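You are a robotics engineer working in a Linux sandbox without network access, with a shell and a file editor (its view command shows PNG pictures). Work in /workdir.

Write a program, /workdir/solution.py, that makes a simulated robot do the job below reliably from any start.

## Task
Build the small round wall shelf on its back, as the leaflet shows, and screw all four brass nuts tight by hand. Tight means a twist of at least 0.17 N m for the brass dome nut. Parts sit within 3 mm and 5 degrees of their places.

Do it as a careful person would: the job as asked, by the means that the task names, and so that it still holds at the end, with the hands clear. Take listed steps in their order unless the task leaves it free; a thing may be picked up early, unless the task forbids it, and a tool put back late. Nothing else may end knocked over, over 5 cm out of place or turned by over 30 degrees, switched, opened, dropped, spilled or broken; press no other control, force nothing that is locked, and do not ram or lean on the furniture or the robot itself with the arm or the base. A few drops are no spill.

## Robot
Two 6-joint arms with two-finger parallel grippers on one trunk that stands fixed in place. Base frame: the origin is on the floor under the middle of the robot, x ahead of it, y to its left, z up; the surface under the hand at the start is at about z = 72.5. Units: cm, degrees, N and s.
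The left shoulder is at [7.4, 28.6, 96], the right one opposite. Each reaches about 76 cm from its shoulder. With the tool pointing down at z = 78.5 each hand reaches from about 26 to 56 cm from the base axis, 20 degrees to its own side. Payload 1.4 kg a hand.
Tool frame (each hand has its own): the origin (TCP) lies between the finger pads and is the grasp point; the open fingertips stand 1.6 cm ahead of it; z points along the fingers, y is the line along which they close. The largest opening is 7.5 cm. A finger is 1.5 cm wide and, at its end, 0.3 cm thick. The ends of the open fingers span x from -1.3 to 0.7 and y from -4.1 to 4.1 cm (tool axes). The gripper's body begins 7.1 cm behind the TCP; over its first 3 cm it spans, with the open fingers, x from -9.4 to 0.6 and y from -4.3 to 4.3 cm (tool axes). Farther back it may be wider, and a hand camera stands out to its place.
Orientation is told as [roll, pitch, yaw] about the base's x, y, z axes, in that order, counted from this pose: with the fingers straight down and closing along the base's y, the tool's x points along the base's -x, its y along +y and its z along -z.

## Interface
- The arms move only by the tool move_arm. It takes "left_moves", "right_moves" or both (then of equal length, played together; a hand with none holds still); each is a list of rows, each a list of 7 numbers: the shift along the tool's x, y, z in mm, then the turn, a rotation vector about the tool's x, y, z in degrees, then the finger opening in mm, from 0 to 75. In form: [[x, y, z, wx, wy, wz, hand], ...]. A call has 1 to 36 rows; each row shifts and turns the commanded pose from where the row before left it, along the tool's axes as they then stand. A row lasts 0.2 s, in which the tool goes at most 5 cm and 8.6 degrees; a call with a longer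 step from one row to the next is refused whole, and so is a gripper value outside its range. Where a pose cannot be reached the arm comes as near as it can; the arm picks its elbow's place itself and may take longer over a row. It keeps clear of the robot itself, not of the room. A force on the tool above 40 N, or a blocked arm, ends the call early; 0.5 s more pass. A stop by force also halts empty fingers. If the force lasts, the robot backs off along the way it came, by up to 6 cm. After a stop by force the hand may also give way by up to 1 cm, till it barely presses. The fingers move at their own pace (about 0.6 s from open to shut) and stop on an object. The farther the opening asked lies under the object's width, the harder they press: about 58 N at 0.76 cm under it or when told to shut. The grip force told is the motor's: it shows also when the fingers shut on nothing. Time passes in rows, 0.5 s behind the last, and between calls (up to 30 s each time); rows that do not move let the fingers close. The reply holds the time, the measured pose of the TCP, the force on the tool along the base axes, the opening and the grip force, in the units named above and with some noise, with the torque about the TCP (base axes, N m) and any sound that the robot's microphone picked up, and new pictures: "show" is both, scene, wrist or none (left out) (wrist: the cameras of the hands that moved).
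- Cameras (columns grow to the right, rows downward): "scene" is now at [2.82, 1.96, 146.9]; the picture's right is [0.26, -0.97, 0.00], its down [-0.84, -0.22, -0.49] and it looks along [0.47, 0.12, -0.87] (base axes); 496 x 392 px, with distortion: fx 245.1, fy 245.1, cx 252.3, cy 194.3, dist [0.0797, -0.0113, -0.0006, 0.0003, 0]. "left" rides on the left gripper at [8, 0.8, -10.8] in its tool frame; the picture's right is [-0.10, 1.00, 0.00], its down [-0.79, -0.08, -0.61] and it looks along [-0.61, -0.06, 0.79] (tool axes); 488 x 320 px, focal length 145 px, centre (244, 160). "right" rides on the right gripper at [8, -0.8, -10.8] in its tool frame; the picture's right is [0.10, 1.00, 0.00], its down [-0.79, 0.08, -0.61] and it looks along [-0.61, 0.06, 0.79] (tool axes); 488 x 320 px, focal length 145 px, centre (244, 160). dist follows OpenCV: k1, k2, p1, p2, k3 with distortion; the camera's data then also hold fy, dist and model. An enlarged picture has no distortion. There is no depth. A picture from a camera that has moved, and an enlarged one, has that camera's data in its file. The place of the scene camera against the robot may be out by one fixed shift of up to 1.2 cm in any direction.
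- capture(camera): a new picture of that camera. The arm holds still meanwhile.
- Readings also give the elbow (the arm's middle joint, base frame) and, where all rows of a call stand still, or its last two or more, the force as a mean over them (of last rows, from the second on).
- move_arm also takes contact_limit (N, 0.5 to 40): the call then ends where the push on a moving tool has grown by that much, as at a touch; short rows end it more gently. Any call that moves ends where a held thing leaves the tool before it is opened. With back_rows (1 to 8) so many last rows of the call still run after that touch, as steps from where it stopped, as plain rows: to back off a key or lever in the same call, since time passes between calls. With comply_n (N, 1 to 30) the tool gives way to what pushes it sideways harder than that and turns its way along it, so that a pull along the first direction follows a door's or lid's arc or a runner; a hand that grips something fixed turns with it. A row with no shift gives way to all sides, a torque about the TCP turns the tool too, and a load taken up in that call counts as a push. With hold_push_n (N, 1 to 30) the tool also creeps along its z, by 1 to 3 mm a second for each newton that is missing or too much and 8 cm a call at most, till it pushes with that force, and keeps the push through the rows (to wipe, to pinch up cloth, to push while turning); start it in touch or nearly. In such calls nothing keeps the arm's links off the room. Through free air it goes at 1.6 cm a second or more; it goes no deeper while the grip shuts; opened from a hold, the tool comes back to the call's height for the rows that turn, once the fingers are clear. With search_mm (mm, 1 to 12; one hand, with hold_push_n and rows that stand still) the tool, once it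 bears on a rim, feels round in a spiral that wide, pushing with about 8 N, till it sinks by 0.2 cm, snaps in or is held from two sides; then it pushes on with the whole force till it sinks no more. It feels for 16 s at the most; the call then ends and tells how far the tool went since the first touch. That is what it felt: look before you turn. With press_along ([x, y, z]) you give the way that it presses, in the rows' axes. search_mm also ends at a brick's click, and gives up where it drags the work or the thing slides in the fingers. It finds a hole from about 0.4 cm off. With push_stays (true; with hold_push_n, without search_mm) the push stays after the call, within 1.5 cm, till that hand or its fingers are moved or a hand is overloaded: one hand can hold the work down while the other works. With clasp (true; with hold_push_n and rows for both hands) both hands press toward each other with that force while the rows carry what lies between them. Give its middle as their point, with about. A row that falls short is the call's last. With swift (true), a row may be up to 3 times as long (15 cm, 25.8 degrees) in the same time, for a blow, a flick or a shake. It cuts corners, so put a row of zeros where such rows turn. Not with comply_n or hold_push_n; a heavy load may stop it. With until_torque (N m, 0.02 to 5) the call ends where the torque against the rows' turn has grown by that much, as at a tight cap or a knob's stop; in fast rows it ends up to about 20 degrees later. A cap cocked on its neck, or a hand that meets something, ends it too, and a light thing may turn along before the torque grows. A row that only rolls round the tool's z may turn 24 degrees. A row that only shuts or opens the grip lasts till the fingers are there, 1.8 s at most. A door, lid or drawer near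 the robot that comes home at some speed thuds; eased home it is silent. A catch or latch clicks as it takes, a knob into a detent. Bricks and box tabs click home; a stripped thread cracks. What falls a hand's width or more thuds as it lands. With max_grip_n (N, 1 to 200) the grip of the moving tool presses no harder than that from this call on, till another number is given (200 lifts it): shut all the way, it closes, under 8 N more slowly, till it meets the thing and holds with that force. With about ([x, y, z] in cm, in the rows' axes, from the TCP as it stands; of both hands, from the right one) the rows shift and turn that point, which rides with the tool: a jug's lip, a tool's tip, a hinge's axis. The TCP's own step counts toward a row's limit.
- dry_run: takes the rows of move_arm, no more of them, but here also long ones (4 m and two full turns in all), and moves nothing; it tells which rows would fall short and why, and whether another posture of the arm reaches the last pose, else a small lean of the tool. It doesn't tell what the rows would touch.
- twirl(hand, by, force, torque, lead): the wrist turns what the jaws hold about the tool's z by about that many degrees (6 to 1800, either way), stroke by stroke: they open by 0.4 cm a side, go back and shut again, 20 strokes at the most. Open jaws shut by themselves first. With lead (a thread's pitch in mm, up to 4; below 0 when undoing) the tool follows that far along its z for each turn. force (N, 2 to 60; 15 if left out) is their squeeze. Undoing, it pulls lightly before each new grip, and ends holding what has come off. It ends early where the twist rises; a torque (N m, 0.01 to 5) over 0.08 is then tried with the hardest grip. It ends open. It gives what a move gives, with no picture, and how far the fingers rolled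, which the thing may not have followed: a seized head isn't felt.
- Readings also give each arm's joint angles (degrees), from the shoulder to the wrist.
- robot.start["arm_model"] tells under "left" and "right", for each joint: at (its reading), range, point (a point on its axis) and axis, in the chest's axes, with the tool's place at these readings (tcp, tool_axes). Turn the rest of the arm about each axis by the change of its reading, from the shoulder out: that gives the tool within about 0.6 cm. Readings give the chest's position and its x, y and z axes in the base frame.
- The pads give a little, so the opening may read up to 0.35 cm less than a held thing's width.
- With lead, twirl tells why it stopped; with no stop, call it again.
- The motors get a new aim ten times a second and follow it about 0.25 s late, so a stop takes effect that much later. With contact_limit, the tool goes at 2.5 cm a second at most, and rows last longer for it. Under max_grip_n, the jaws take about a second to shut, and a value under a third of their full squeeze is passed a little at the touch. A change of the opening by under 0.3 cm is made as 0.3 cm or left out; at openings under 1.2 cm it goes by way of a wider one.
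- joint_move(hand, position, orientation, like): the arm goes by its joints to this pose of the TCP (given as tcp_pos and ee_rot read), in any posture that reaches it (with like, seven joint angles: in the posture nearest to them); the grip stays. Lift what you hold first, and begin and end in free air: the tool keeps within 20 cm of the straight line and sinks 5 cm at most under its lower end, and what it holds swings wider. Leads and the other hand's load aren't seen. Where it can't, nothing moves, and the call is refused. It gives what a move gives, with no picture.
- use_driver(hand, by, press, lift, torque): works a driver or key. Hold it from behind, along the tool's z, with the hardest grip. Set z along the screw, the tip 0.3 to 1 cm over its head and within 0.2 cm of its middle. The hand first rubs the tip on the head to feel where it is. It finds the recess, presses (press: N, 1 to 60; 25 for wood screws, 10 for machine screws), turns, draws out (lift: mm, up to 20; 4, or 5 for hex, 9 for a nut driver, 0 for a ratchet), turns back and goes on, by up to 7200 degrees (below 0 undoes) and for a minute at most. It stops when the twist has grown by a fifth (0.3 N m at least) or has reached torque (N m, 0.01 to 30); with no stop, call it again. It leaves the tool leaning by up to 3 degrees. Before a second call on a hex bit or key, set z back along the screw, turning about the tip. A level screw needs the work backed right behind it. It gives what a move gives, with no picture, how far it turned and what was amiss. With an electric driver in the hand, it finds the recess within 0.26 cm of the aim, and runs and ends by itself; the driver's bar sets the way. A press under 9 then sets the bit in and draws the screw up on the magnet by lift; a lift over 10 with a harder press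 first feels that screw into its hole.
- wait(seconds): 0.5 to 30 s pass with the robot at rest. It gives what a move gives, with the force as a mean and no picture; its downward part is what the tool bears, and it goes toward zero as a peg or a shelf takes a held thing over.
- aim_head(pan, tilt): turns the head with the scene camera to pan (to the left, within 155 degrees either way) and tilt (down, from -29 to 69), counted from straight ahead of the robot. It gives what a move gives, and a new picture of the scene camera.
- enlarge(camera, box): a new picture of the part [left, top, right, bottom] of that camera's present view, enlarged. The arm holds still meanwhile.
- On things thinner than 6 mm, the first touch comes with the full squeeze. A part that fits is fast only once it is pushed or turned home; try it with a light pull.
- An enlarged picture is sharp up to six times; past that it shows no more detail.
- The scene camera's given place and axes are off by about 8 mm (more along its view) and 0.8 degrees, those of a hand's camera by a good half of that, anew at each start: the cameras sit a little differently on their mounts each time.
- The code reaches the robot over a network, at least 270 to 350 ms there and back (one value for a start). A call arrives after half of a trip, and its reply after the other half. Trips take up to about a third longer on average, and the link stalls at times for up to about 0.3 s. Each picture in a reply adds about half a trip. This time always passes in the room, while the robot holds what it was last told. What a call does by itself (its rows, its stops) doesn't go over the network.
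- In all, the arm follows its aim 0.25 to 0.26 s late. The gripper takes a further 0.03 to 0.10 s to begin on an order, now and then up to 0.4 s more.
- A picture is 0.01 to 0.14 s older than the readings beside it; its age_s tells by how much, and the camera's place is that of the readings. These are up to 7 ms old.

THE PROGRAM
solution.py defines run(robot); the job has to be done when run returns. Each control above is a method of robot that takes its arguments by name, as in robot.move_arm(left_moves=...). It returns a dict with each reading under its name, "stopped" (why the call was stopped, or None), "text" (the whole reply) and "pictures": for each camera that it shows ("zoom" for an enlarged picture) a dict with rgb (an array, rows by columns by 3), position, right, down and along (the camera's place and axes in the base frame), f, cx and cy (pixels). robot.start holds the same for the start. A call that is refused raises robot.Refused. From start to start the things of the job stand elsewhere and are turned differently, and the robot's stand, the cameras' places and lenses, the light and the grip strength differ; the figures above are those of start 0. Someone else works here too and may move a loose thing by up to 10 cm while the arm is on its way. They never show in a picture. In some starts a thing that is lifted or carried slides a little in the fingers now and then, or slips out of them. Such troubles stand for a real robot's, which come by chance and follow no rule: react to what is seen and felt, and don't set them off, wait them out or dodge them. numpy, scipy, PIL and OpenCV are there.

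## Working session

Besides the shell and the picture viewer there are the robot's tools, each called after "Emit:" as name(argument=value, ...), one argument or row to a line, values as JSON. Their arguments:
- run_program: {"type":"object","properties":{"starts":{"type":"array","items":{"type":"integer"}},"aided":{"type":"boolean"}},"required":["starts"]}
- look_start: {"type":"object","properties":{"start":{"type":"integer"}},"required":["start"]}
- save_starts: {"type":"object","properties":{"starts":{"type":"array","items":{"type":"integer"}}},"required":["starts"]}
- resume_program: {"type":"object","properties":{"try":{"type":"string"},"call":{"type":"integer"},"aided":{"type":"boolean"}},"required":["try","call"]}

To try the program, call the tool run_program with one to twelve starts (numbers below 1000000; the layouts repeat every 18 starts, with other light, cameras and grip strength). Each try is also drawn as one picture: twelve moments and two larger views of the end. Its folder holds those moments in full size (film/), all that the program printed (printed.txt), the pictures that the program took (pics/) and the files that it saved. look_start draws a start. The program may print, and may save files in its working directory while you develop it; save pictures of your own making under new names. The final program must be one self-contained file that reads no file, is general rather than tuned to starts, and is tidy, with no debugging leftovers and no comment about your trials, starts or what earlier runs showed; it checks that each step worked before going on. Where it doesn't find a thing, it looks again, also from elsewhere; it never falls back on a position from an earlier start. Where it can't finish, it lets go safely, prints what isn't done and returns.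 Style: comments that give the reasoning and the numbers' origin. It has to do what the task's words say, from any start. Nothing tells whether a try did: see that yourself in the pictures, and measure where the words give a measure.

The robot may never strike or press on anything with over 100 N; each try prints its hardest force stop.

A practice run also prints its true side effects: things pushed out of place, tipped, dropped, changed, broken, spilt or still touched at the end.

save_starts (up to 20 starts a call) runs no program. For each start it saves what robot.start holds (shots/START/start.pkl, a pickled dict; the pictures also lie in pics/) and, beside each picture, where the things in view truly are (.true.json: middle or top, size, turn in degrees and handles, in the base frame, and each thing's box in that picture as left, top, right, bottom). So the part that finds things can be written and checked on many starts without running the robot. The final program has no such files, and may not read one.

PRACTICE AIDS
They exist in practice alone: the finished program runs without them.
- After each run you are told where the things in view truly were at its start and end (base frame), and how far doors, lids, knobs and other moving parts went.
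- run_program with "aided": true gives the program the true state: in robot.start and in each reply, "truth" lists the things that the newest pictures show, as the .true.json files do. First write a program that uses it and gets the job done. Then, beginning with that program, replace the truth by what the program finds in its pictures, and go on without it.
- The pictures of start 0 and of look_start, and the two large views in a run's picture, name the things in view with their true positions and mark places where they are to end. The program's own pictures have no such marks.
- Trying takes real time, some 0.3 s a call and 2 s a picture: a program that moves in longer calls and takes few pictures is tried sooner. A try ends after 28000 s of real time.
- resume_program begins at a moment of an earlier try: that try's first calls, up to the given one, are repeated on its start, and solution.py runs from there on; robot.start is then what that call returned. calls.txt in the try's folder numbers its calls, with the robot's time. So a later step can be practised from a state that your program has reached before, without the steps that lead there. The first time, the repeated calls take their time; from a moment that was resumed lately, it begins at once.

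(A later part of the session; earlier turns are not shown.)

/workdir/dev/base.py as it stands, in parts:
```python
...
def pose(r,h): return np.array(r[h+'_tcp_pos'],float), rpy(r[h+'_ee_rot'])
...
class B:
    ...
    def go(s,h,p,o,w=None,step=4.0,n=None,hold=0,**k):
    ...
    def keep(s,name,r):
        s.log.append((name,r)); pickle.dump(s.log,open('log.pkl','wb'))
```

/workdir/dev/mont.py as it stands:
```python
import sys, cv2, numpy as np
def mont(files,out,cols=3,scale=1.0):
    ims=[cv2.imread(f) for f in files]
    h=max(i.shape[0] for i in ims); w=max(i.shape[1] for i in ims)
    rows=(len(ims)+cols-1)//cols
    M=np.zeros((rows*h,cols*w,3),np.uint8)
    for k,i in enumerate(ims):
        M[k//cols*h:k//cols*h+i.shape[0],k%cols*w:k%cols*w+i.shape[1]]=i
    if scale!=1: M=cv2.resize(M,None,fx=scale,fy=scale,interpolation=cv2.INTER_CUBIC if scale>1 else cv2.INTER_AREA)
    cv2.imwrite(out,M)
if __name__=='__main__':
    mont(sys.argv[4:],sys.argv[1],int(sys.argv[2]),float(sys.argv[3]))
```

View /workdir/dev/m.png

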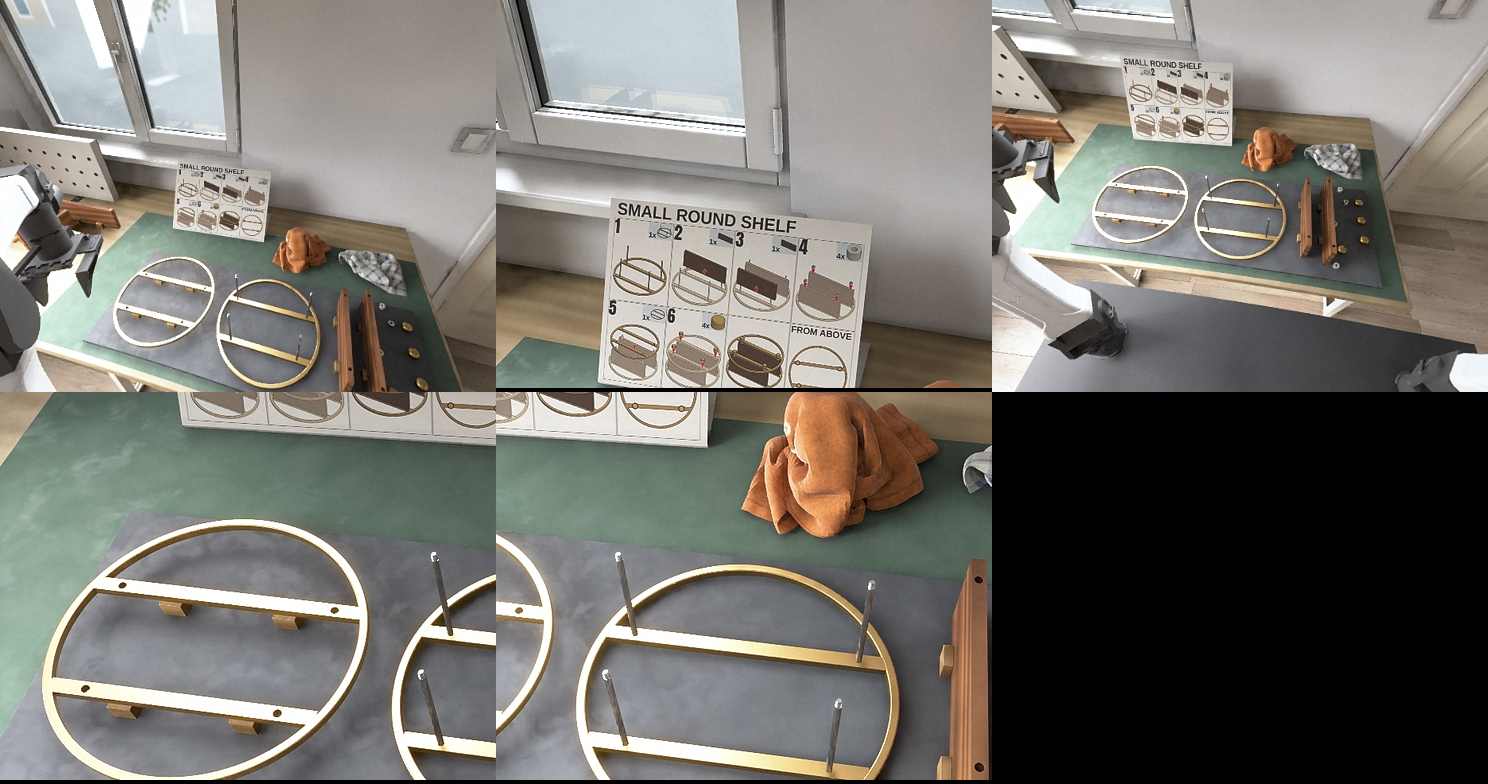

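```bash
cd /workdir; cat > dev/p1.py <<'E'
def run(robot):
    b=B(robot)
    b.go('left',[25,25,98],[0,0,0])
    b.go('left',[22,58,98],[0,0,40])
    b.go('right',[22,-58,98],[0,0,-40])
    r=robot.aim_head(pan=8,tilt=55); b.keep('a',r)
    for box in ([128,62,188,108],[184,62,244,108],[130,100,190,146],[184,100,244,146],
       [195,165,255,215],[245,170,305,220],[195,205,255,255],[245,210,305,260],
       [300,170,380,230],[300,215,380,275],[95,160,175,220],[125,195,205,255]):
        r=robot.enlarge(camera='scene',box=box); b.keep('z',r)
        print(r['text'])
E
cat dev/base.py dev/p1.py > solution.py
```

```text
(no output)
```

Emit:
run_program(
  starts=[0],
  aided=true,
)

```text
start 0: the program ran to its end; ended at 16 s after 16 calls; force stops 0; side effects: none; picture: runs/004_start0/film.png
truly, at the start (base frame, cm): front hoop middle [45.5, 43.0, 75.6], turned -90.0 degrees; long drilled plank middle [45.5, -18.5, 78.4], turned 180.0 degrees; short drilled plank middle [45.5, -12.0, 78.4], turned 180.0 degrees; white spacer middle [32.6, -21.6, 73.9], turned 126.0 degrees; white spacer middle [55.9, -26.4, 73.9], turned 21.0 degrees; white spacer middle [61.1, -24.9, 73.9], turned -155.0 degrees; white spacer middle [46.6, -22.1, 73.9], turned 16.0 degrees; brass dome nut middle [37.8, -23.6, 74.2], turned 25.0 degrees; brass dome nut middle [42.0, -30.5, 74.2], turned 90.0 degrees; brass dome nut middle [49.0, -30.5, 74.2], turned 90.0 degrees; brass dome nut middle [56.0, -30.5, 74.2], turned 90.0 degrees; back hoop middle [45.5, 9.0, 80.2], turned -90.0 degrees; hoop shelf job board middle [45.5, 13.0, 74.0], turned -90.0 degrees
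truly, at the end (base frame, cm): front hoop middle [45.5, 43.0, 75.6], turned -90.0 degrees; long drilled plank middle [45.5, -18.5, 78.4], turned 180.0 degrees; short drilled plank middle [45.5, -12.0, 78.4], turned 180.0 degrees; white spacer middle [32.6, -21.6, 73.9], turned 126.0 degrees; white spacer middle [55.9, -26.4, 73.9], turned 21.0 degrees; white spacer middle [61.1, -24.9, 73.9], turned -155.0 degrees; white spacer middle [46.6, -22.1, 73.9], turned 16.0 degrees; brass dome nut middle [37.8, -23.6, 74.2], turned 25.0 degrees; brass dome nut middle [42.0, -30.5, 74.2], turned 90.0 degrees; brass dome nut middle [49.0, -30.5, 74.2], turned 90.0 degrees; brass dome nut middle [56.0, -30.5, 74.2], turned 90.0 degrees
l go [25 25 98] [0 0 0] -> [25.74, 24.84, 97.98] [0.8, -1.2, 1.7] F [4.2, -1.5, 2.9] M [0.03, -0.09, 0.1] w 7.49 g 0.0 q [12.5, -6.4, 0.0, 110.4, 75.0, 91.1, 14.2] t 1.9 
l go [22 58 98] [ 0  0 40] -> [21.93, 58.11, 97.88] [1.2, -1.2, 40.5] F [-4.0, -5.8, -4.6] M [0.02, -0.03, 0.08] w 7.49 g 0.1 q [-57.7, 19.1, 0.0, 82.3, 77.1, 90.8, -17.2] t 4.6 
r go [ 22 -58  98] [  0   0 -40] -> [22.1, -58.16, 97.93] [-1.1, -1.4, -40.8] F [-3.9, 4.2, -4.6] M [-0.08, -0.05, -0.08] w 7.49 g 0.1 q [-57.7, 19.3, 0.0, 81.9, 77.2, 90.6, -16.8] t 7.3 
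8.50 times; it has an f, cx and cy of its own
8.39 times; it has an f, cx and cy of its own
8.49 times; it has an f, cx and cy of its own
8.33 times; it has an f, cx and cy of its own
7.77 times; it has an f, cx and cy of its own
7.77 times; it has an f, cx and cy of its own
7.80 times; it has an f, cx and cy of its own
7.79 times; it has an f, cx and cy of its own
6.38 times; it has an f, cx and cy of its own
6.37 times; it has an f, cx and cy of its own
6.51 times; it has an f, cx and cy of its own
6.37 times; it has an f, cx and cy of its own
```

```bash
cd /workdir; ls runs/004*/pics; python3 dev/mont.py dev/m.png 2 1.6 $(ls runs/004_start0/pics/*zoom.png | head -4);  python3 dev/mont.py dev/m2.png 4 1 $(ls runs/004_start0/pics/*zoom.png | tail -8)
```

```text
000_left.json
000_left.png
000_right.json
000_right.png
000_scene.json
000_scene.png
005_scene.json
005_scene.png
006_zoom.json
006_zoom.png
007_zoom.json
007_zoom.png
008_zoom.json
008_zoom.png
009_zoom.json
009_zoom.png
010_zoom.json
010_zoom.png
011_zoom.json
011_zoom.png
012_zoom.json
012_zoom.png
013_zoom.json
013_zoom.png
014_zoom.json
014_zoom.png
015_zoom.json
015_zoom.png
017_zoom.json
017_zoom.png
018_zoom.json
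018_zoom.png
```

View /workdir/dev/m.png

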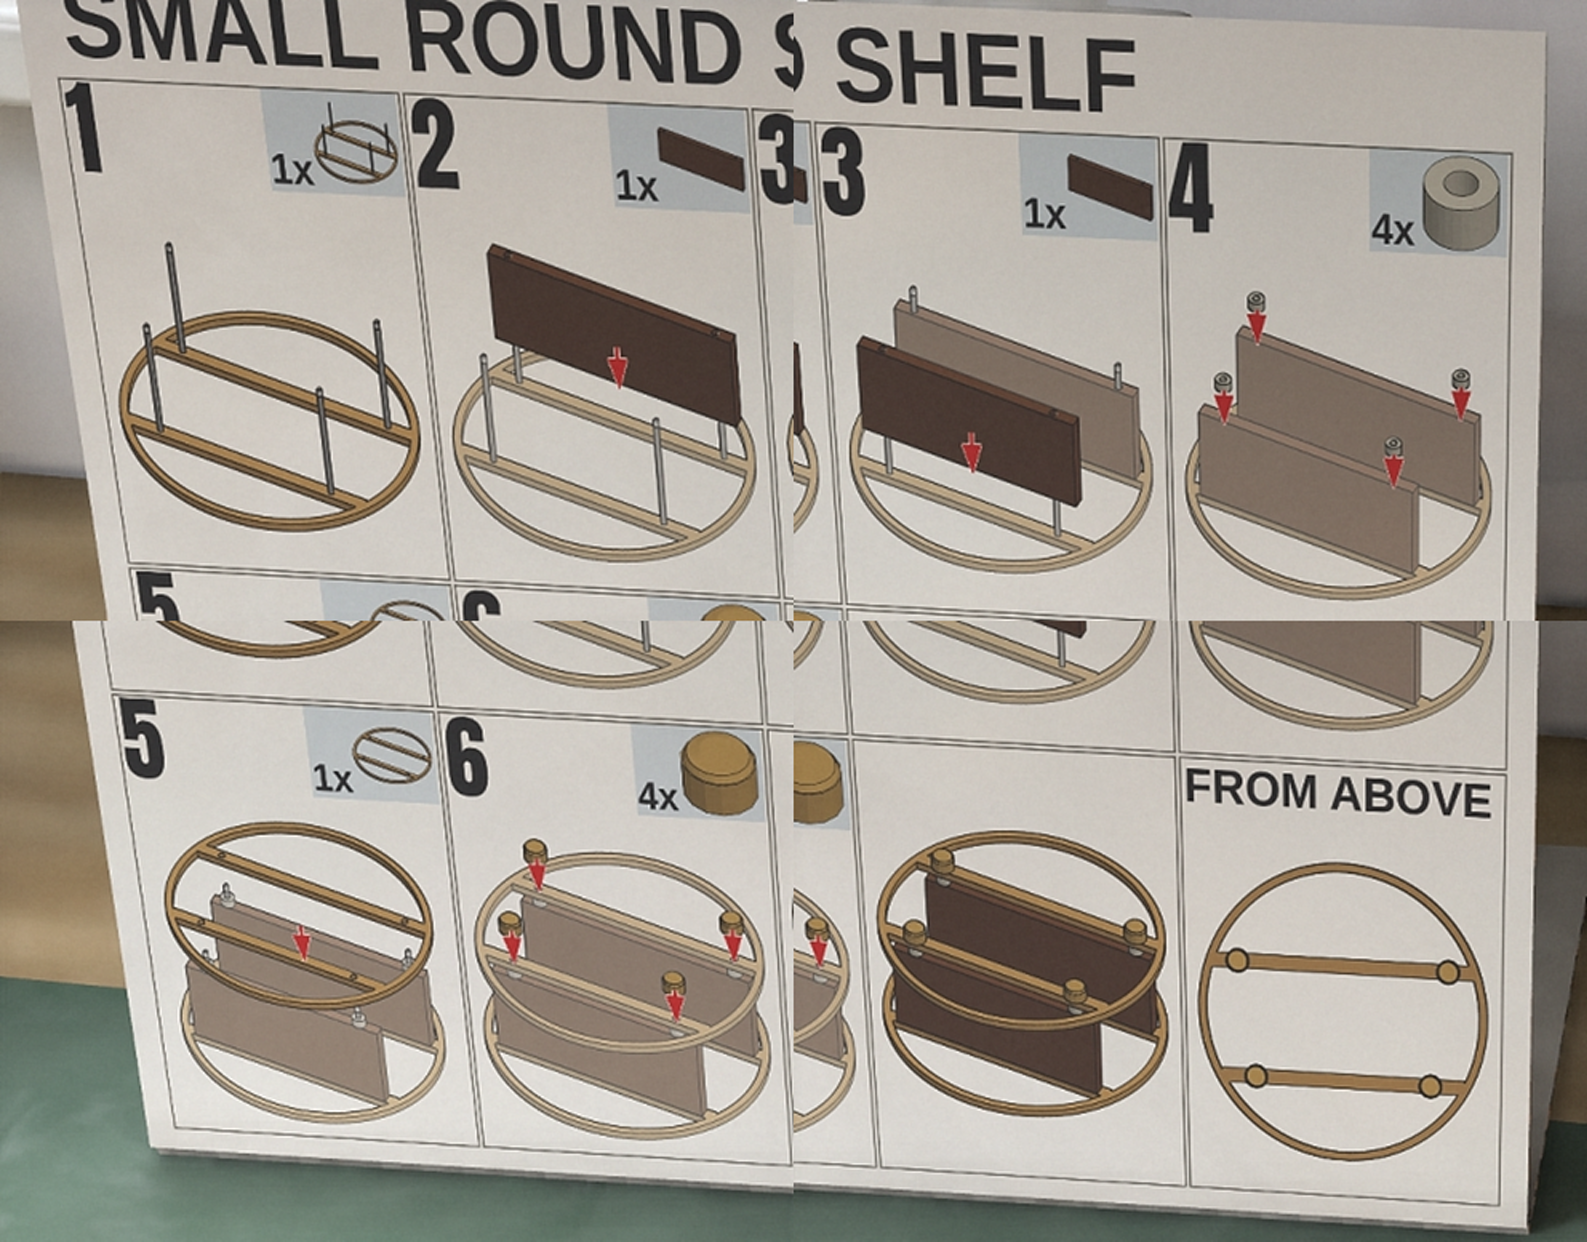

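View /workdir/dev/m2.png

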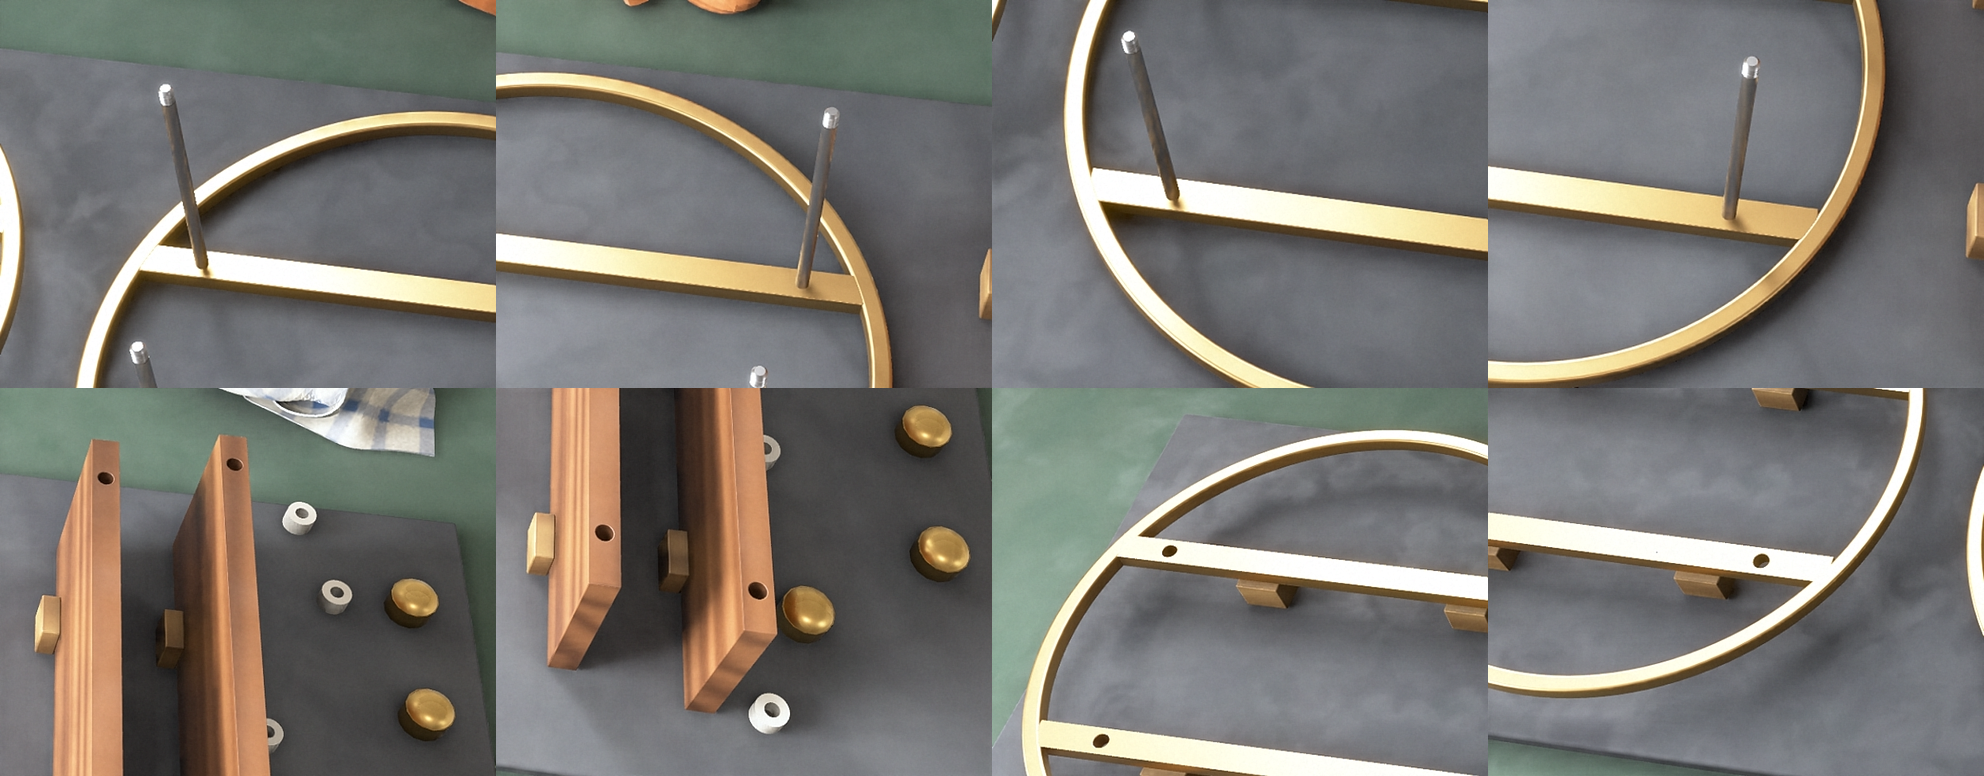

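```bash
cd /workdir; cat > dev/kin.py <<'E'
class Kin:
    J=[0,1,3,4,5,6]
    def __init__(s,start,h):
        m=start['arm_model'][h]; c=np.array([0,0,96.])
        s.at=np.array(m['at'])[s.J]; s.rng=np.array(m['range'])[s.J]
        s.pt=np.array(m['point'])[s.J]+c; a=np.array(m['axis'])[s.J]; s.ax=a/np.linalg.norm(a,axis=1)[:,None]
        s.p0=np.array(m['tcp'])+c; s.R0=Rot.from_matrix(np.array(m['tool_axes']).T).as_matrix()
    def fk(s,q,full=False):
        R=np.eye(3);t=np.zeros(3);P=[];A=[]
        Rs=Rot.from_rotvec(s.ax*np.radians(np.asarray(q)-s.at)[:,None]).as_matrix()
        for i in range(6):
            P.append(R@s.pt[i]+t);A.append(R@s.ax[i])
            t=t+R@(s.pt[i]-Rs[i]@s.pt[i]);R=R@Rs[i]
        p=R@s.p0+t
        if full: return p,R@s.R0,np.array(P),np.array(A)
        return p,R@s.R0
    def ik(s,p,R,q=None,it=60):
        q=np.array(s.at if q is None else q,float)
        for _ in range(it):
            pc,Rc,P,A=s.fk(q,True)
            e=np.r_[p-pc,20*Rot.from_matrix(R@Rc.T).as_rotvec()]
            if np.linalg.norm(e)<1e-4: break
            J=np.r_[np.cross(A,pc-P).T,20*A.T]
            d=np.degrees(np.linalg.solve(J.T@J+0.05*np.eye(6),J.T@e))
            q=np.clip(q+d*min(1,15/np.abs(d).max()),s.rng[:,0],s.rng[:,1])
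        return q,np.linalg.norm(e)
E
cat > dev/p1.py <<'E'
def run(robot):
    b=B(robot); K=Kin(robot.start,'right'); h='right'
    b.go('left',[22,50,98],[0,0,30])
    p=np.array([42,-12,95.]); o=[0,0,20]
    def rep(m):
        r=b.r; pc,Rc=b.cmd[h]; pm,Rm=pose(r,h)
        qc,_=K.ik(pc,Rc); qm,_=K.ik(pm,Rm)
        print('#',m,'dp mm',np.round((pm-p)*10,1),'rot',np.round(np.array(r[h+'_ee_rot'])-o,1),'qerr',np.round(qm-qc,2),'F',r[h+'_wrist_force'],r['t'])
    b.say=lambda *a:None
    b.go(h,p,o); rep('arr')
    for i in range(3):
        b.r=robot.wait(seconds=1.0); rep('wait')
    for i in range(2):
        b.go(h,p,o); rep('zero')
    for ax in range(3):
        for v in [1,2,3,4,6,8,7,6,5,4,2,0]:
            d=np.zeros(3); d[ax]=v/10
            b.go(h,p+d,o); rep('ax%d %d'%(ax,v))
    for v in [.5,1,1.5,2,3,2.5,2,1,0]:
        b.go(h,p,[0,0,20+v]); rep('yaw %.1f'%v)
E
cat dev/base.py dev/kin.py dev/p1.py > solution.py
```

```text
(no output)
```

Emit:
run_program(
  starts=[0],
  aided=true,
)

```text
start 0: the program ran to its end; ended at 62 s after 52 calls; force stops 0; side effects: none; picture: runs/005_start0/film.png
truly, at the start (base frame, cm): front hoop middle [45.5, 43.0, 75.6], turned -90.0 degrees; long drilled plank middle [45.5, -18.5, 78.4], turned 180.0 degrees; short drilled plank middle [45.5, -12.0, 78.4], turned 180.0 degrees; white spacer middle [32.6, -21.6, 73.9], turned 126.0 degrees; white spacer middle [55.9, -26.4, 73.9], turned 21.0 degrees; white spacer middle [61.1, -24.9, 73.9], turned -155.0 degrees; white spacer middle [46.6, -22.1, 73.9], turned 16.0 degrees; brass dome nut middle [37.8, -23.6, 74.2], turned 25.0 degrees; brass dome nut middle [42.0, -30.5, 74.2], turned 90.0 degrees; brass dome nut middle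 [49.0, -30.5, 74.2], turned 90.0 degrees; brass dome nut middle [56.0, -30.5, 74.2], turned 90.0 degrees; back hoop middle [45.5, 9.0, 80.2], turned -90.0 degrees; hoop shelf job board middle [45.5, 13.0, 74.0], turned -90.0 degrees
truly, at the end (base frame, cm): front hoop middle [45.5, 43.0, 75.6], turned -90.0 degrees; long drilled plank middle [45.5, -18.5, 78.4], turned 180.0 degrees; short drilled plank middle [45.5, -12.0, 78.4], turned 180.0 degrees; white spacer middle [32.6, -21.6, 73.9], turned 126.0 degrees; white spacer middle [55.9, -26.4, 73.9], turned 21.0 degrees; white spacer middle [61.1, -24.9, 73.9], turned -155.0 degrees; white spacer middle [46.6, -22.1, 73.9], turned 16.0 degrees; brass dome nut middle [37.8, -23.6, 74.2], turned 25.0 degrees; brass dome nut middle [42.0, -30.5, 74.2], turned 90.0 degrees; brass dome nut middle [49.0, -30.5, 74.2], turned 90.0 degrees; brass dome nut middle [56.0, -30.5, 74.2], turned 90.0 degrees; back hoop middle [45.5, 9.0, 80.2], turned -90.0 degrees; hoop shelf job board middle [45.5, 13.0, 74.0], turned -90.0 degrees; checked duster middle [76.5, -22.7, 74.6], its own corners [[74.1, -24.3, 72.6], [79.2, -14.0, 72.6], [79.1, -18.6, 76.9], [67.9, -33.7, 72.6]], 21% lying open; orange t-shirt middle [76.8, 2.4, 75.7], its own corners (two of the hem, then the upper outer ends) [[68.9, 2.0, 72.6], [76.1, 2.8, 72.6], [81.7, -7.4, 72.6], [71.3, 10.1, 72.6]], the middle of its top edge [85.2, 0.2, 73.0], 21% lying open
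 1.   -0.67  0.72 -0.42  0.3 ] F [8.7, 5.5, 3.4] 39.0
# ax2 1 dp mm [-2.5  2.7 -3.7] rot [0.3 1.1 0. ] qerr [ 0.3   0.88 -0.23  0.41 -0.42  0.3 ] F [5.6, 2.9, 1.1] 40.1
# ax2 2 dp mm [-2.6  2.5 -3.6] rot [0.3 1.2 0. ] qerr [ 0.28  0.92 -0.06  0.31 -0.43  0.27] F [4.6, 2.1, 1.3] 41.2
# ax2 3 dp mm [-2.8  2.4 -3.5] rot [0.3 1.2 0. ] qerr [ 0.28  0.8   0.35  0.01 -0.43  0.27] F [3.0, 2.3, 0.1] 42.2
# ax2 4 dp mm [-2.8  2.2 -3.4] rot [0.3 1.2 0. ] qerr [ 0.25  0.72  0.69 -0.25 -0.43  0.25] F [2.1, 1.2, -1.4] 43.3
# ax2 6 dp mm [-2.7  2.3 -2.8] rot [0.3 1.1 0. ] qerr [ 0.26  0.55  1.29 -0.77 -0.42  0.26] F [-4.4, -2.0, -4.7] 44.4
# ax2 8 dp mm [-2.3  2.3 -1.5] rot [0.3 1.  0. ] qerr [ 0.24  0.47  1.56 -1.07 -0.41  0.24] F [-4.5, -1.6, -4.1] 45.5
# ax2 7 dp mm [-1.8  2.6 -0.9] rot [0.3 0.8 0. ] qerr [ 0.26  0.48  1.14 -0.85 -0.38  0.26] F [-4.4, -1.4, -4.0] 46.6
# ax2 6 dp mm [-1.5  2.8 -0.8] rot [0.3 0.7 0. ] qerr [ 0.27  0.53  0.78 -0.65 -0.37  0.27] F [1.4, 1.0, -0.8] 47.7
# ax2 5 dp mm [-1.5  2.8 -0.7] rot [0.3 0.7 0. ] qerr [ 0.27  0.59  0.43 -0.35 -0.37  0.27] F [1.7, 0.0, -1.0] 48.8
# ax2 4 dp mm [-1.3  2.8 -0.7] rot [0.3 0.7 0. ] qerr [ 0.26  0.7   0.   -0.04 -0.37  0.26] F [1.5, 1.2, -0.6] 49.8
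# ax2 2 dp mm [-0.8  2.9 -0.6] rot [0.4 0.6 0. ] qerr [ 0.21  0.82 -0.7   0.43 -0.46  0.21] F [5.6, 3.7, 2.5] 51.0
# ax2 0 dp mm [-2.   2.3 -2.4] rot [0.3 1.  0. ] qerr [ 0.23  0.94 -0.88  0.9  -0.41  0.23] F [8.2, 5.0, 3.3] 52.2
# yaw 0.5 dp mm [-1.8  2.3 -2.6] rot [0.4 0.9 0.1] qerr [ 0.14  0.83 -0.66  0.68 -0.49  0.54] F [7.8, 4.7, 3.4] 53.2
# yaw 1.0 dp mm [-2.3  2.1 -3.6] rot [0.3 1.1 0.4] qerr [ 0.16  0.89 -0.5   0.67 -0.41  0.76] F [8.9, 4.3, 2.8] 54.3
# yaw 1.5 dp mm [-2.5  1.7 -3.7] rot [0.4 1.1 0.9] qerr [ 0.09  0.77 -0.26  0.55 -0.5   0.69] F [2.4, 0.9, 0.1] 55.5
# yaw 2.0 dp mm [-2.   1.6 -3.5] rot [0.4 1.1 1.4] qerr [ 0.06  0.92 -0.56  0.71 -0.49  0.66] F [3.7, 2.8, 2.6] 56.6
# yaw 3.0 dp mm [-1.8  1.1 -3.5] rot [0.4 1.1 2.2] qerr [-0.03  0.91 -0.56  0.71 -0.48  0.77] F [5.2, 2.2, 1.7] 57.6
# yaw 2.5 dp mm [-1.8  0.8 -3.5] rot [0.4 1.1 2.3] qerr [-0.    0.88 -0.5   0.69 -0.47  0.2 ] F [4.7, 2.4, 1.2] 58.8
# yaw 2.0 dp mm [-1.8  0.8 -3.5] rot [0.4 1.1 2.3] qerr [ 0.05  0.89 -0.51  0.69 -0.47 -0.25] F [4.7, 2.7, 1.5] 59.9
# yaw 1.0 dp mm [-2.   0.9 -3.5] rot [0.3 1.1 2. ] qerr [ 0.17  0.86 -0.47  0.68 -0.38 -0.83] F [2.8, 1.0, 1.4] 61.0
# yaw 0.0 dp mm [-2.   1.  -3.5] rot [0.4 1.1 1.2] qerr [ 0.16  0.87 -0.47  0.67 -0.49 -1.04] F [3.8, 1.6, 1.0] 62.1
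```

```bash
cd /workdir; head -32 runs/005*/printed.txt
```

```text
l go [22 50 98] [ 0  0 30] -> [21.9, 49.91, 97.84] [1.1, -0.8, 31.4] F [-4.1, -4.2, -3.4] M [0.08, -0.01, 0.1] w 7.49 g 0.0 q [-47.9, 4.3, 0.0, 100.3, 74.3, 90.9, -16.6] t 3.1 
# arr dp mm [5.6 4.9 0.4] rot [ 1.  -2.5 -1.2] qerr [-0.12 -1.18  1.53 -2.95 -0.69  1.07] F [-7.6, -3.7, -3.5] 5.0
# wait dp mm [-0.5  1.3  2.6] rot [ 0.6 -0.8 -0.7] qerr [-0.08 -1.03  1.02 -0.85 -0.5   0.62] F [-5.8, -4.0, -3.0] 6.8
# wait dp mm [-0.4  1.3  2.6] rot [ 0.6 -0.8 -0.7] qerr [-0.08 -1.    0.97 -0.83 -0.5   0.62] F [-5.4, -2.6, -2.2] 8.7
# wait dp mm [-0.4  1.4  2.6] rot [ 0.6 -0.8 -0.6] qerr [-0.06 -0.98  0.94 -0.82 -0.51  0.54] F [-5.7, -3.1, -2.5] 10.6
# zero dp mm [-0.4  1.4  2.6] rot [ 0.6 -0.8 -0.6] qerr [-0.06 -0.98  0.94 -0.82 -0.51  0.54] F [-5.6, -2.7, -1.9] 11.7
# zero dp mm [-0.3  1.4  2.6] rot [ 0.6 -0.8 -0.6] qerr [-0.07 -0.95  0.89 -0.8  -0.51  0.53] F [-5.1, -2.1, -1.9] 12.7
# ax0 1 dp mm [0.1 1.4 3.7] rot [ 0.6 -1.  -0.6] qerr [-0.03 -1.35  1.29 -0.99 -0.48  0.57] F [-10.1, -5.4, -4.0] 13.8
# ax0 2 dp mm [0.7 1.5 4.5] rot [ 0.6 -1.1 -0.6] qerr [ 0.01 -1.56  1.44 -1.04 -0.47  0.61] F [-11.3, -5.5, -4.3] 14.9
# ax0 3 dp mm [2.2 2.  4.3] rot [ 0.6 -1.1 -0.6] qerr [ 0.04 -1.36  1.15 -0.95 -0.47  0.64] F [-10.9, -5.7, -5.4] 16.0
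# ax0 4 dp mm [2.8 2.  4.6] rot [ 0.6 -1.1 -0.6] qerr [ 0.06 -1.47  1.28 -0.97 -0.47  0.66] F [-11.4, -6.0, -4.5] 17.1
# ax0 6 dp mm [4.1 2.  4.4] rot [ 0.6 -1.1 -0.6] qerr [ 0.1  -1.72  1.76 -1.2  -0.48  0.7 ] F [-11.9, -5.2, -4.7] 18.1
# ax0 8 dp mm [6.2 2.4 3.9] rot [ 0.6 -1.1 -0.5] qerr [ 0.15 -1.68  1.82 -1.3  -0.48  0.65] F [-11.4, -5.5, -4.7] 19.2
# ax0 7 dp mm [6.  2.3 4.2] rot [ 0.6 -1.  -0.5] qerr [ 0.09 -1.27  1.06 -0.85 -0.49  0.59] F [-11.9, -6.0, -5.2] 20.3
# ax0 6 dp mm [5.9 2.6 4.4] rot [ 0.6 -1.  -0.5] qerr [ 0.07 -0.92  0.41 -0.55 -0.49  0.57] F [-9.0, -5.0, -3.2] 21.4
# ax0 5 dp mm [6.2 3.5 4.7] rot [ 0.6 -1.1 -0.4] qerr [ 0.12 -0.49 -0.42 -0.25 -0.48  0.52] F [-0.1, -0.4, 1.4] 22.5
# ax0 4 dp mm [6.3 3.2 4.5] rot [ 0.6 -1.1 -0.4] qerr [ 0.02 -0.2  -0.87 -0.09 -0.48  0.42] F [4.2, 2.3, 3.6] 23.6
# ax0 2 dp mm [3.9 2.8 2.1] rot [ 0.5 -0.5 -0.4] qerr [ 0.01  0.33 -1.13  0.25 -0.44  0.41] F [5.5, 2.4, 2.8] 24.7
# ax0 0 dp mm [-0.5  1.1 -2.3] rot [ 0.4  0.8 -0.3] qerr [-0.05  0.92 -0.91  0.74 -0.48  0.25] F [8.4, 5.0, 3.9] 25.9
# ax1 1 dp mm [-1.   1.1 -3.2] rot [ 0.4  1.  -0.3] qerr [-0.15  0.86 -0.55  0.65 -0.51  0.15] F [7.9, 3.6, 2.6] 27.0
# ax1 2 dp mm [-1.2  1.1 -3.3] rot [ 0.3  1.1 -0.3] qerr [-0.22  0.8  -0.41  0.67 -0.42  0.08] F [3.7, 0.9, 1.4] 28.1
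# ax1 3 dp mm [-1.3  1.2 -3.3] rot [ 0.3  1.1 -0.3] qerr [-0.32  0.63 -0.13  0.55 -0.42 -0.02] F [4.2, 1.5, 1.5] 29.2
# ax1 4 dp mm [-1.8  1.8 -3.4] rot [ 0.3  1.1 -0.2] qerr [-0.33  0.42  0.26  0.38 -0.42 -0.13] F [3.4, 0.6, 0.0] 30.2
# ax1 6 dp mm [-2.6  3.  -3.6] rot [0.3 1.1 0. ] qerr [-0.35  0.05  0.94  0.07 -0.42 -0.35] F [-2.5, -1.9, -1.4] 31.3
# ax1 8 dp mm [-3.6  4.9 -3.4] rot [0.3 1.1 0.2] qerr [-0.28 -0.26  1.43 -0.11 -0.42 -0.48] F [-5.9, -3.8, -3.2] 32.4
# ax1 7 dp mm [-3.4  5.  -3.3] rot [0.3 1.1 0.3] qerr [-0.16 -0.02  1.    0.09 -0.42 -0.46] F [-2.4, -2.6, -2.2] 33.4
# ax1 6 dp mm [-3.3  4.9 -3.2] rot [0.3 1.1 0.2] qerr [-0.07  0.15  0.68  0.23 -0.42 -0.27] F [-3.0, -1.7, -1.8] 34.5
# ax1 5 dp mm [-3.2  4.9 -3.2] rot [0.3 1.1 0.2] qerr [ 0.04  0.33  0.37  0.36 -0.42 -0.17] F [-3.0, -1.7, -2.0] 35.6
# ax1 4 dp mm [-2.8  4.5 -3.2] rot [0.3 1.  0.2] qerr [ 0.09  0.41  0.22  0.34 -0.41 -0.12] F [1.3, 0.2, -0.9] 36.7
# ax1 2 dp mm [-2.1  3.7 -2.9] rot [0.3 0.9 0.1] qerr [ 0.18  0.67 -0.32  0.51 -0.4   0.08] F [5.9, 2.5, 1.3] 37.8
# ax1 0 dp mm [-2.3  2.8 -3.7] rot [0.3 1.1 0. ] qerr [ 0.3   1.   -0.67  0.72 -0.42  0.3 ] F [8.7, 5.5, 3.4] 39.0
# ax2 1 dp mm [-2.5  2.7 -3.7] rot [0.3 1.1 0. ] qerr [ 0.3   0.88 -0.23  0.41 -0.42  0.3 ] F [5.6, 2.9, 1.1] 40.1
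```

```bash
cd /workdir; cat > dev/p1.py <<'E'
def run(robot):
    b=B(robot); h='right'
    b.keep('start',robot.start)
    b.go('left',[25,25,98],[0,0,0])
    b.go('left',[22,58,98],[0,0,40])
    b.go('right',[22,-58,98],[0,0,-40])
    r=robot.aim_head(pan=8,tilt=55); b.keep('scene',r)
    for box in ([190,160,310,262],[90,160,210,255],[290,165,400,280]):
        b.keep('szoom',robot.enlarge(camera='scene',box=box))
    b.go('right',[30,-30,98],[0,0,0])
    def shot(h,p,o,boxes=()):
        b.go(h,p,o,hold=3); r=robot.capture(camera=h); b.keep(h,r)
        for box in boxes: b.keep(h+'zoom',robot.enlarge(camera=h,box=box))
    shot(h,[42,-20,92],[0,0,0],[[144,40,344,170],[184,130,304,210]])
    shot(h,[40,-5,98],[0,0,30])
    shot(h,[45,0,95],[0,-15,30])
    shot(h,[38,8,94],[0,-10,0],[[124,20,364,180]])
    shot(h,[38,8,94],[0,-10,45])
    shot(h,[38,8,94],[-15,-10,90],[[124,20,364,180]])
    shot(h,[38,8,94],[0,-10,-40])
    shot(h,[42,0,93],[0,-10,-60])
    shot(h,[30,0,93],[0,0,0])
    shot(h,[30,0,100],[0,-20,0])
    shot(h,[48,0,93],[15,-25,0])
    shot(h,[50,10,95],[20,-35,20])
    shot(h,[36,-5,93],[0,0,90])
    shot(h,[36,-5,93],[20,0,90])
    shot(h,[38.5,5,92],[0,0,90])
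    b.go(h,[38.5,5,80],[0,0,90],w=45,hold=3); b.keep(h,robot.capture(camera=h)); b.keep('szoom',robot.enlarge(camera='scene',box=[190,160,310,262]))
    b.go(h,[38.5,5,75.3],[0,0,90],step=1,hold=3)
    b.go(h,[38.5,5,75.3],[0,0,90],w=0,hold=6); b.keep(h,robot.capture(camera=h))
    b.go(h,[36,5,75.3],[0,0,90],step=0.3,hold=3); b.keep(h,robot.capture(camera=h))
    b.go(h,[36,5,75.3],[0,0,90],w=45,hold=4)
    b.go(h,[36,5,93],[0,0,90])
E
cat dev/base.py dev/kin.py dev/p1.py > solution.py
```

```text
(no output)
```

Emit:
run_program(
  starts=[0],
)

```text
start 0: the program ran to its end; ended at 77 s after 52 calls; force stops 0; side effects: none; picture: runs/006_start0/film.png
truly, at the start (base frame, cm): front hoop middle [45.5, 43.0, 75.6], turned -90.0 degrees; long drilled plank middle [45.5, -18.5, 78.4], turned 180.0 degrees; short drilled plank middle [45.5, -12.0, 78.4], turned 180.0 degrees; white spacer middle [32.6, -21.6, 73.9], turned 126.0 degrees; white spacer middle [55.9, -26.4, 73.9], turned 21.0 degrees; white spacer middle [61.1, -24.9, 73.9], turned -155.0 degrees; white spacer middle [46.6, -22.1, 73.9], turned 16.0 degrees; brass dome nut middle [37.8, -23.6, 74.2], turned 25.0 degrees; brass dome nut middle [42.0, -30.5, 74.2], turned 90.0 degrees; brass dome nut middle [49.0, -30.5, 74.2], turned 90.0 degrees; brass dome nut middle [56.0, -30.5, 74.2], turned 90.0 degrees; back hoop middle [45.5, 9.0, 80.2], turned -90.0 degrees; hoop shelf job board middle [45.5, 13.0, 74.0], turned -90.0 degrees
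truly, at the end (base frame, cm): front hoop middle [45.5, 43.0, 75.6], turned -90.0 degrees; long drilled plank middle [45.5, -18.5, 78.4], turned -180.0 degrees; short drilled plank middle [45.5, -12.0, 78.4], turned -180.0 degrees; white spacer middle [32.6, -21.6, 73.9], turned 126.0 degrees; brass dome nut middle [37.8, -23.6, 74.2], turned 25.0 degrees; brass dome nut middle [42.0, -30.5, 74.2], turned 90.0 degrees; brass dome nut middle [49.0, -30.5, 74.2], turned 90.0 degrees; brass dome nut middle [56.0, -30.5, 74.2], turned 90.0 degrees; back hoop middle [43.2, 7.4, 80.2], turned -96.0 degrees; hoop shelf job board middle [45.5, 13.0, 74.0], turned -90.0 degrees; orange t-shirt middle [76.8, 2.4, 75.7], its own corners (two of the hem, then the upper outer ends) [[68.9, 2.0, 72.6], [76.1, 2.8, 72.6], [81.7, -7.4, 72.6], [71.3, 10.1, 72.6]], the middle of its top edge [85.2, 0.2, 73.0], 21% lying open
 91.1] [1.9, -13.9, -43.5] F [-2.6, -3.2, -3.8] M [0.16, -0.29, 0.08] w 7.49 g 0.0 q [34.1, 57.3, 0.0, 34.0, 83.7, 103.1, 76.7] t 38.8 
r go [30  0 93] [0 0 0] -> [34.85, -5.96, 90.78] [-4.5, 0.0, 15.5] F [8.9, 5.2, 1.5] M [-0.09, 0.03, -0.07] w 7.49 g 0.1 q [38.9, 35.4, 0.0, 74.7, 71.8, 94.1, 23.5] t 42.5 
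r go [ 30   0 100] [  0 -20   0] -> [34.26, -5.31, 98.35] [-3.3, -20.0, 18.0] F [4.4, 4.0, 3.4] M [-0.03, 0.14, 0.08] w 7.49 g 0.1 q [43.4, 15.7, 0.0, 85.5, 61.9, 101.4, 24.3] t 45.1 
r go [48  0 93] [ 15 -25   0] -> [51.95, -0.58, 92.67] [11.4, -27.3, 17.1] F [-12.5, -7.3, -3.8] M [0.01, -0.09, -0.09] w 7.49 g 0.1 q [30.1, 47.7, 0.0, 51.7, 51.5, 84.7, 11.5] t 48.1 
r go [50 10 95] [ 20 -35  20] -> [50.97, 9.4, 93.98] [15.4, -35.7, 38.2] F [-6.7, -5.7, -0.6] M [0.0, -0.08, -0.12] w 7.49 g 0.0 q [36.9, 64.5, 0.0, 20.1, 60.0, 73.9, -1.1] t 51.0 
r go [36 -5 93] [ 0  0 90] -> [41.75, -8.72, 91.33] [0.2, 3.0, 105.6] F [8.7, 5.7, 2.9] M [0.05, 0.14, -0.06] w 7.49 g 0.0 q [37.5, 38.2, 0.0, 69.2, 73.9, 92.7, -68.1] t 55.0 
r go [36 -5 93] [20  0 90] -> [41.99, -8.39, 92.23] [5.6, 3.3, 106.3] F [-10.5, -6.6, -4.2] M [-0.04, -0.13, -0.07] w 7.49 g 0.1 q [37.0, 45.5, 0.0, 55.3, 85.7, 91.1, -69.1] t 56.8 
r go [38.5  5.  92. ] [ 0  0 90] -> [41.16, 1.68, 90.16] [-10.6, 3.2, 107.5] F [6.7, 8.7, 2.5] M [-0.05, 0.11, 0.05] w 7.49 g 0.1 q [49.5, 46.0, 0.0, 59.4, 67.2, 98.3, -58.9] t 59.4 
r go [38.5  5.  80. ] [ 0  0 90] -> [44.32, 1.89, 80.51] [-13.2, 2.8, 106.0] F [0.6, 2.4, 2.2] M [-0.12, 0.03, -0.06] w 4.51 g 0.1 q [47.1, 54.6, 0.0, 66.5, 48.9, 99.1, -60.0] t 62.1 
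r go [38.5  5.  75.3] [ 0  0 90] -> [44.62, 1.54, 76.05] [-12.0, 3.6, 106.3] F [-9.9, -7.5, 4.1] M [-0.06, 0.05, -0.07] w 4.51 g 0.5 q [46.7, 60.0, 0.0, 66.7, 44.6, 99.1, -60.7] t 65.7 
r go [38.5  5.  75.3] [ 0  0 90] -> [44.8, 1.66, 75.72] [-12.3, 3.4, 106.5] F [-7.2, -5.9, 2.8] M [-0.06, 0.04, -0.1] w 0.0 g 44.0 q [46.6, 60.5, 0.0, 66.6, 43.9, 99.0, -61.0] t 68.2 
r go [36.   5.  75.3] [ 0  0 90] -> [44.43, 1.94, 75.77] [-15.9, 2.7, 106.8] F [6.7, 7.5, 4.3] M [-0.03, 0.16, 0.04] w 0.0 g 43.6 q [47.5, 57.2, 0.0, 73.8, 36.5, 100.3, -60.8] t 72.0 
r go [36.   5.  75.3] [ 0  0 90] -> [45.83, 2.51, 76.59] [-19.8, 2.8, 106.3] F [2.6, 2.1, 0.3] M [0.0, -0.11, 0.0] w 4.48 g 0.0 q [47.4, 57.0, 0.0, 73.3, 33.9, 102.4, -61.1] t 74.5 
r go [36  5 93] [ 0  0 90] -> [38.29, 0.47, 89.69] [-15.9, 3.2, 107.2] F [0.5, -1.1, -2.5] M [0.07, -0.06, 0.05] w 4.51 g 0.1 q [52.3, 34.6, 0.0, 80.8, 53.3, 101.6, -56.4] t 76.3
```

```bash
cd /workdir; python3 dev/mont.py dev/m.png 4 1 $(ls runs/006_start0/pics/0*.png | tail -24 | grep -v -e 000_ | head -12);python3 dev/mont.py dev/m2.png 4 1 $(ls runs/006_start0/pics/0*.png | tail -4)
```

```text
(no output)
```

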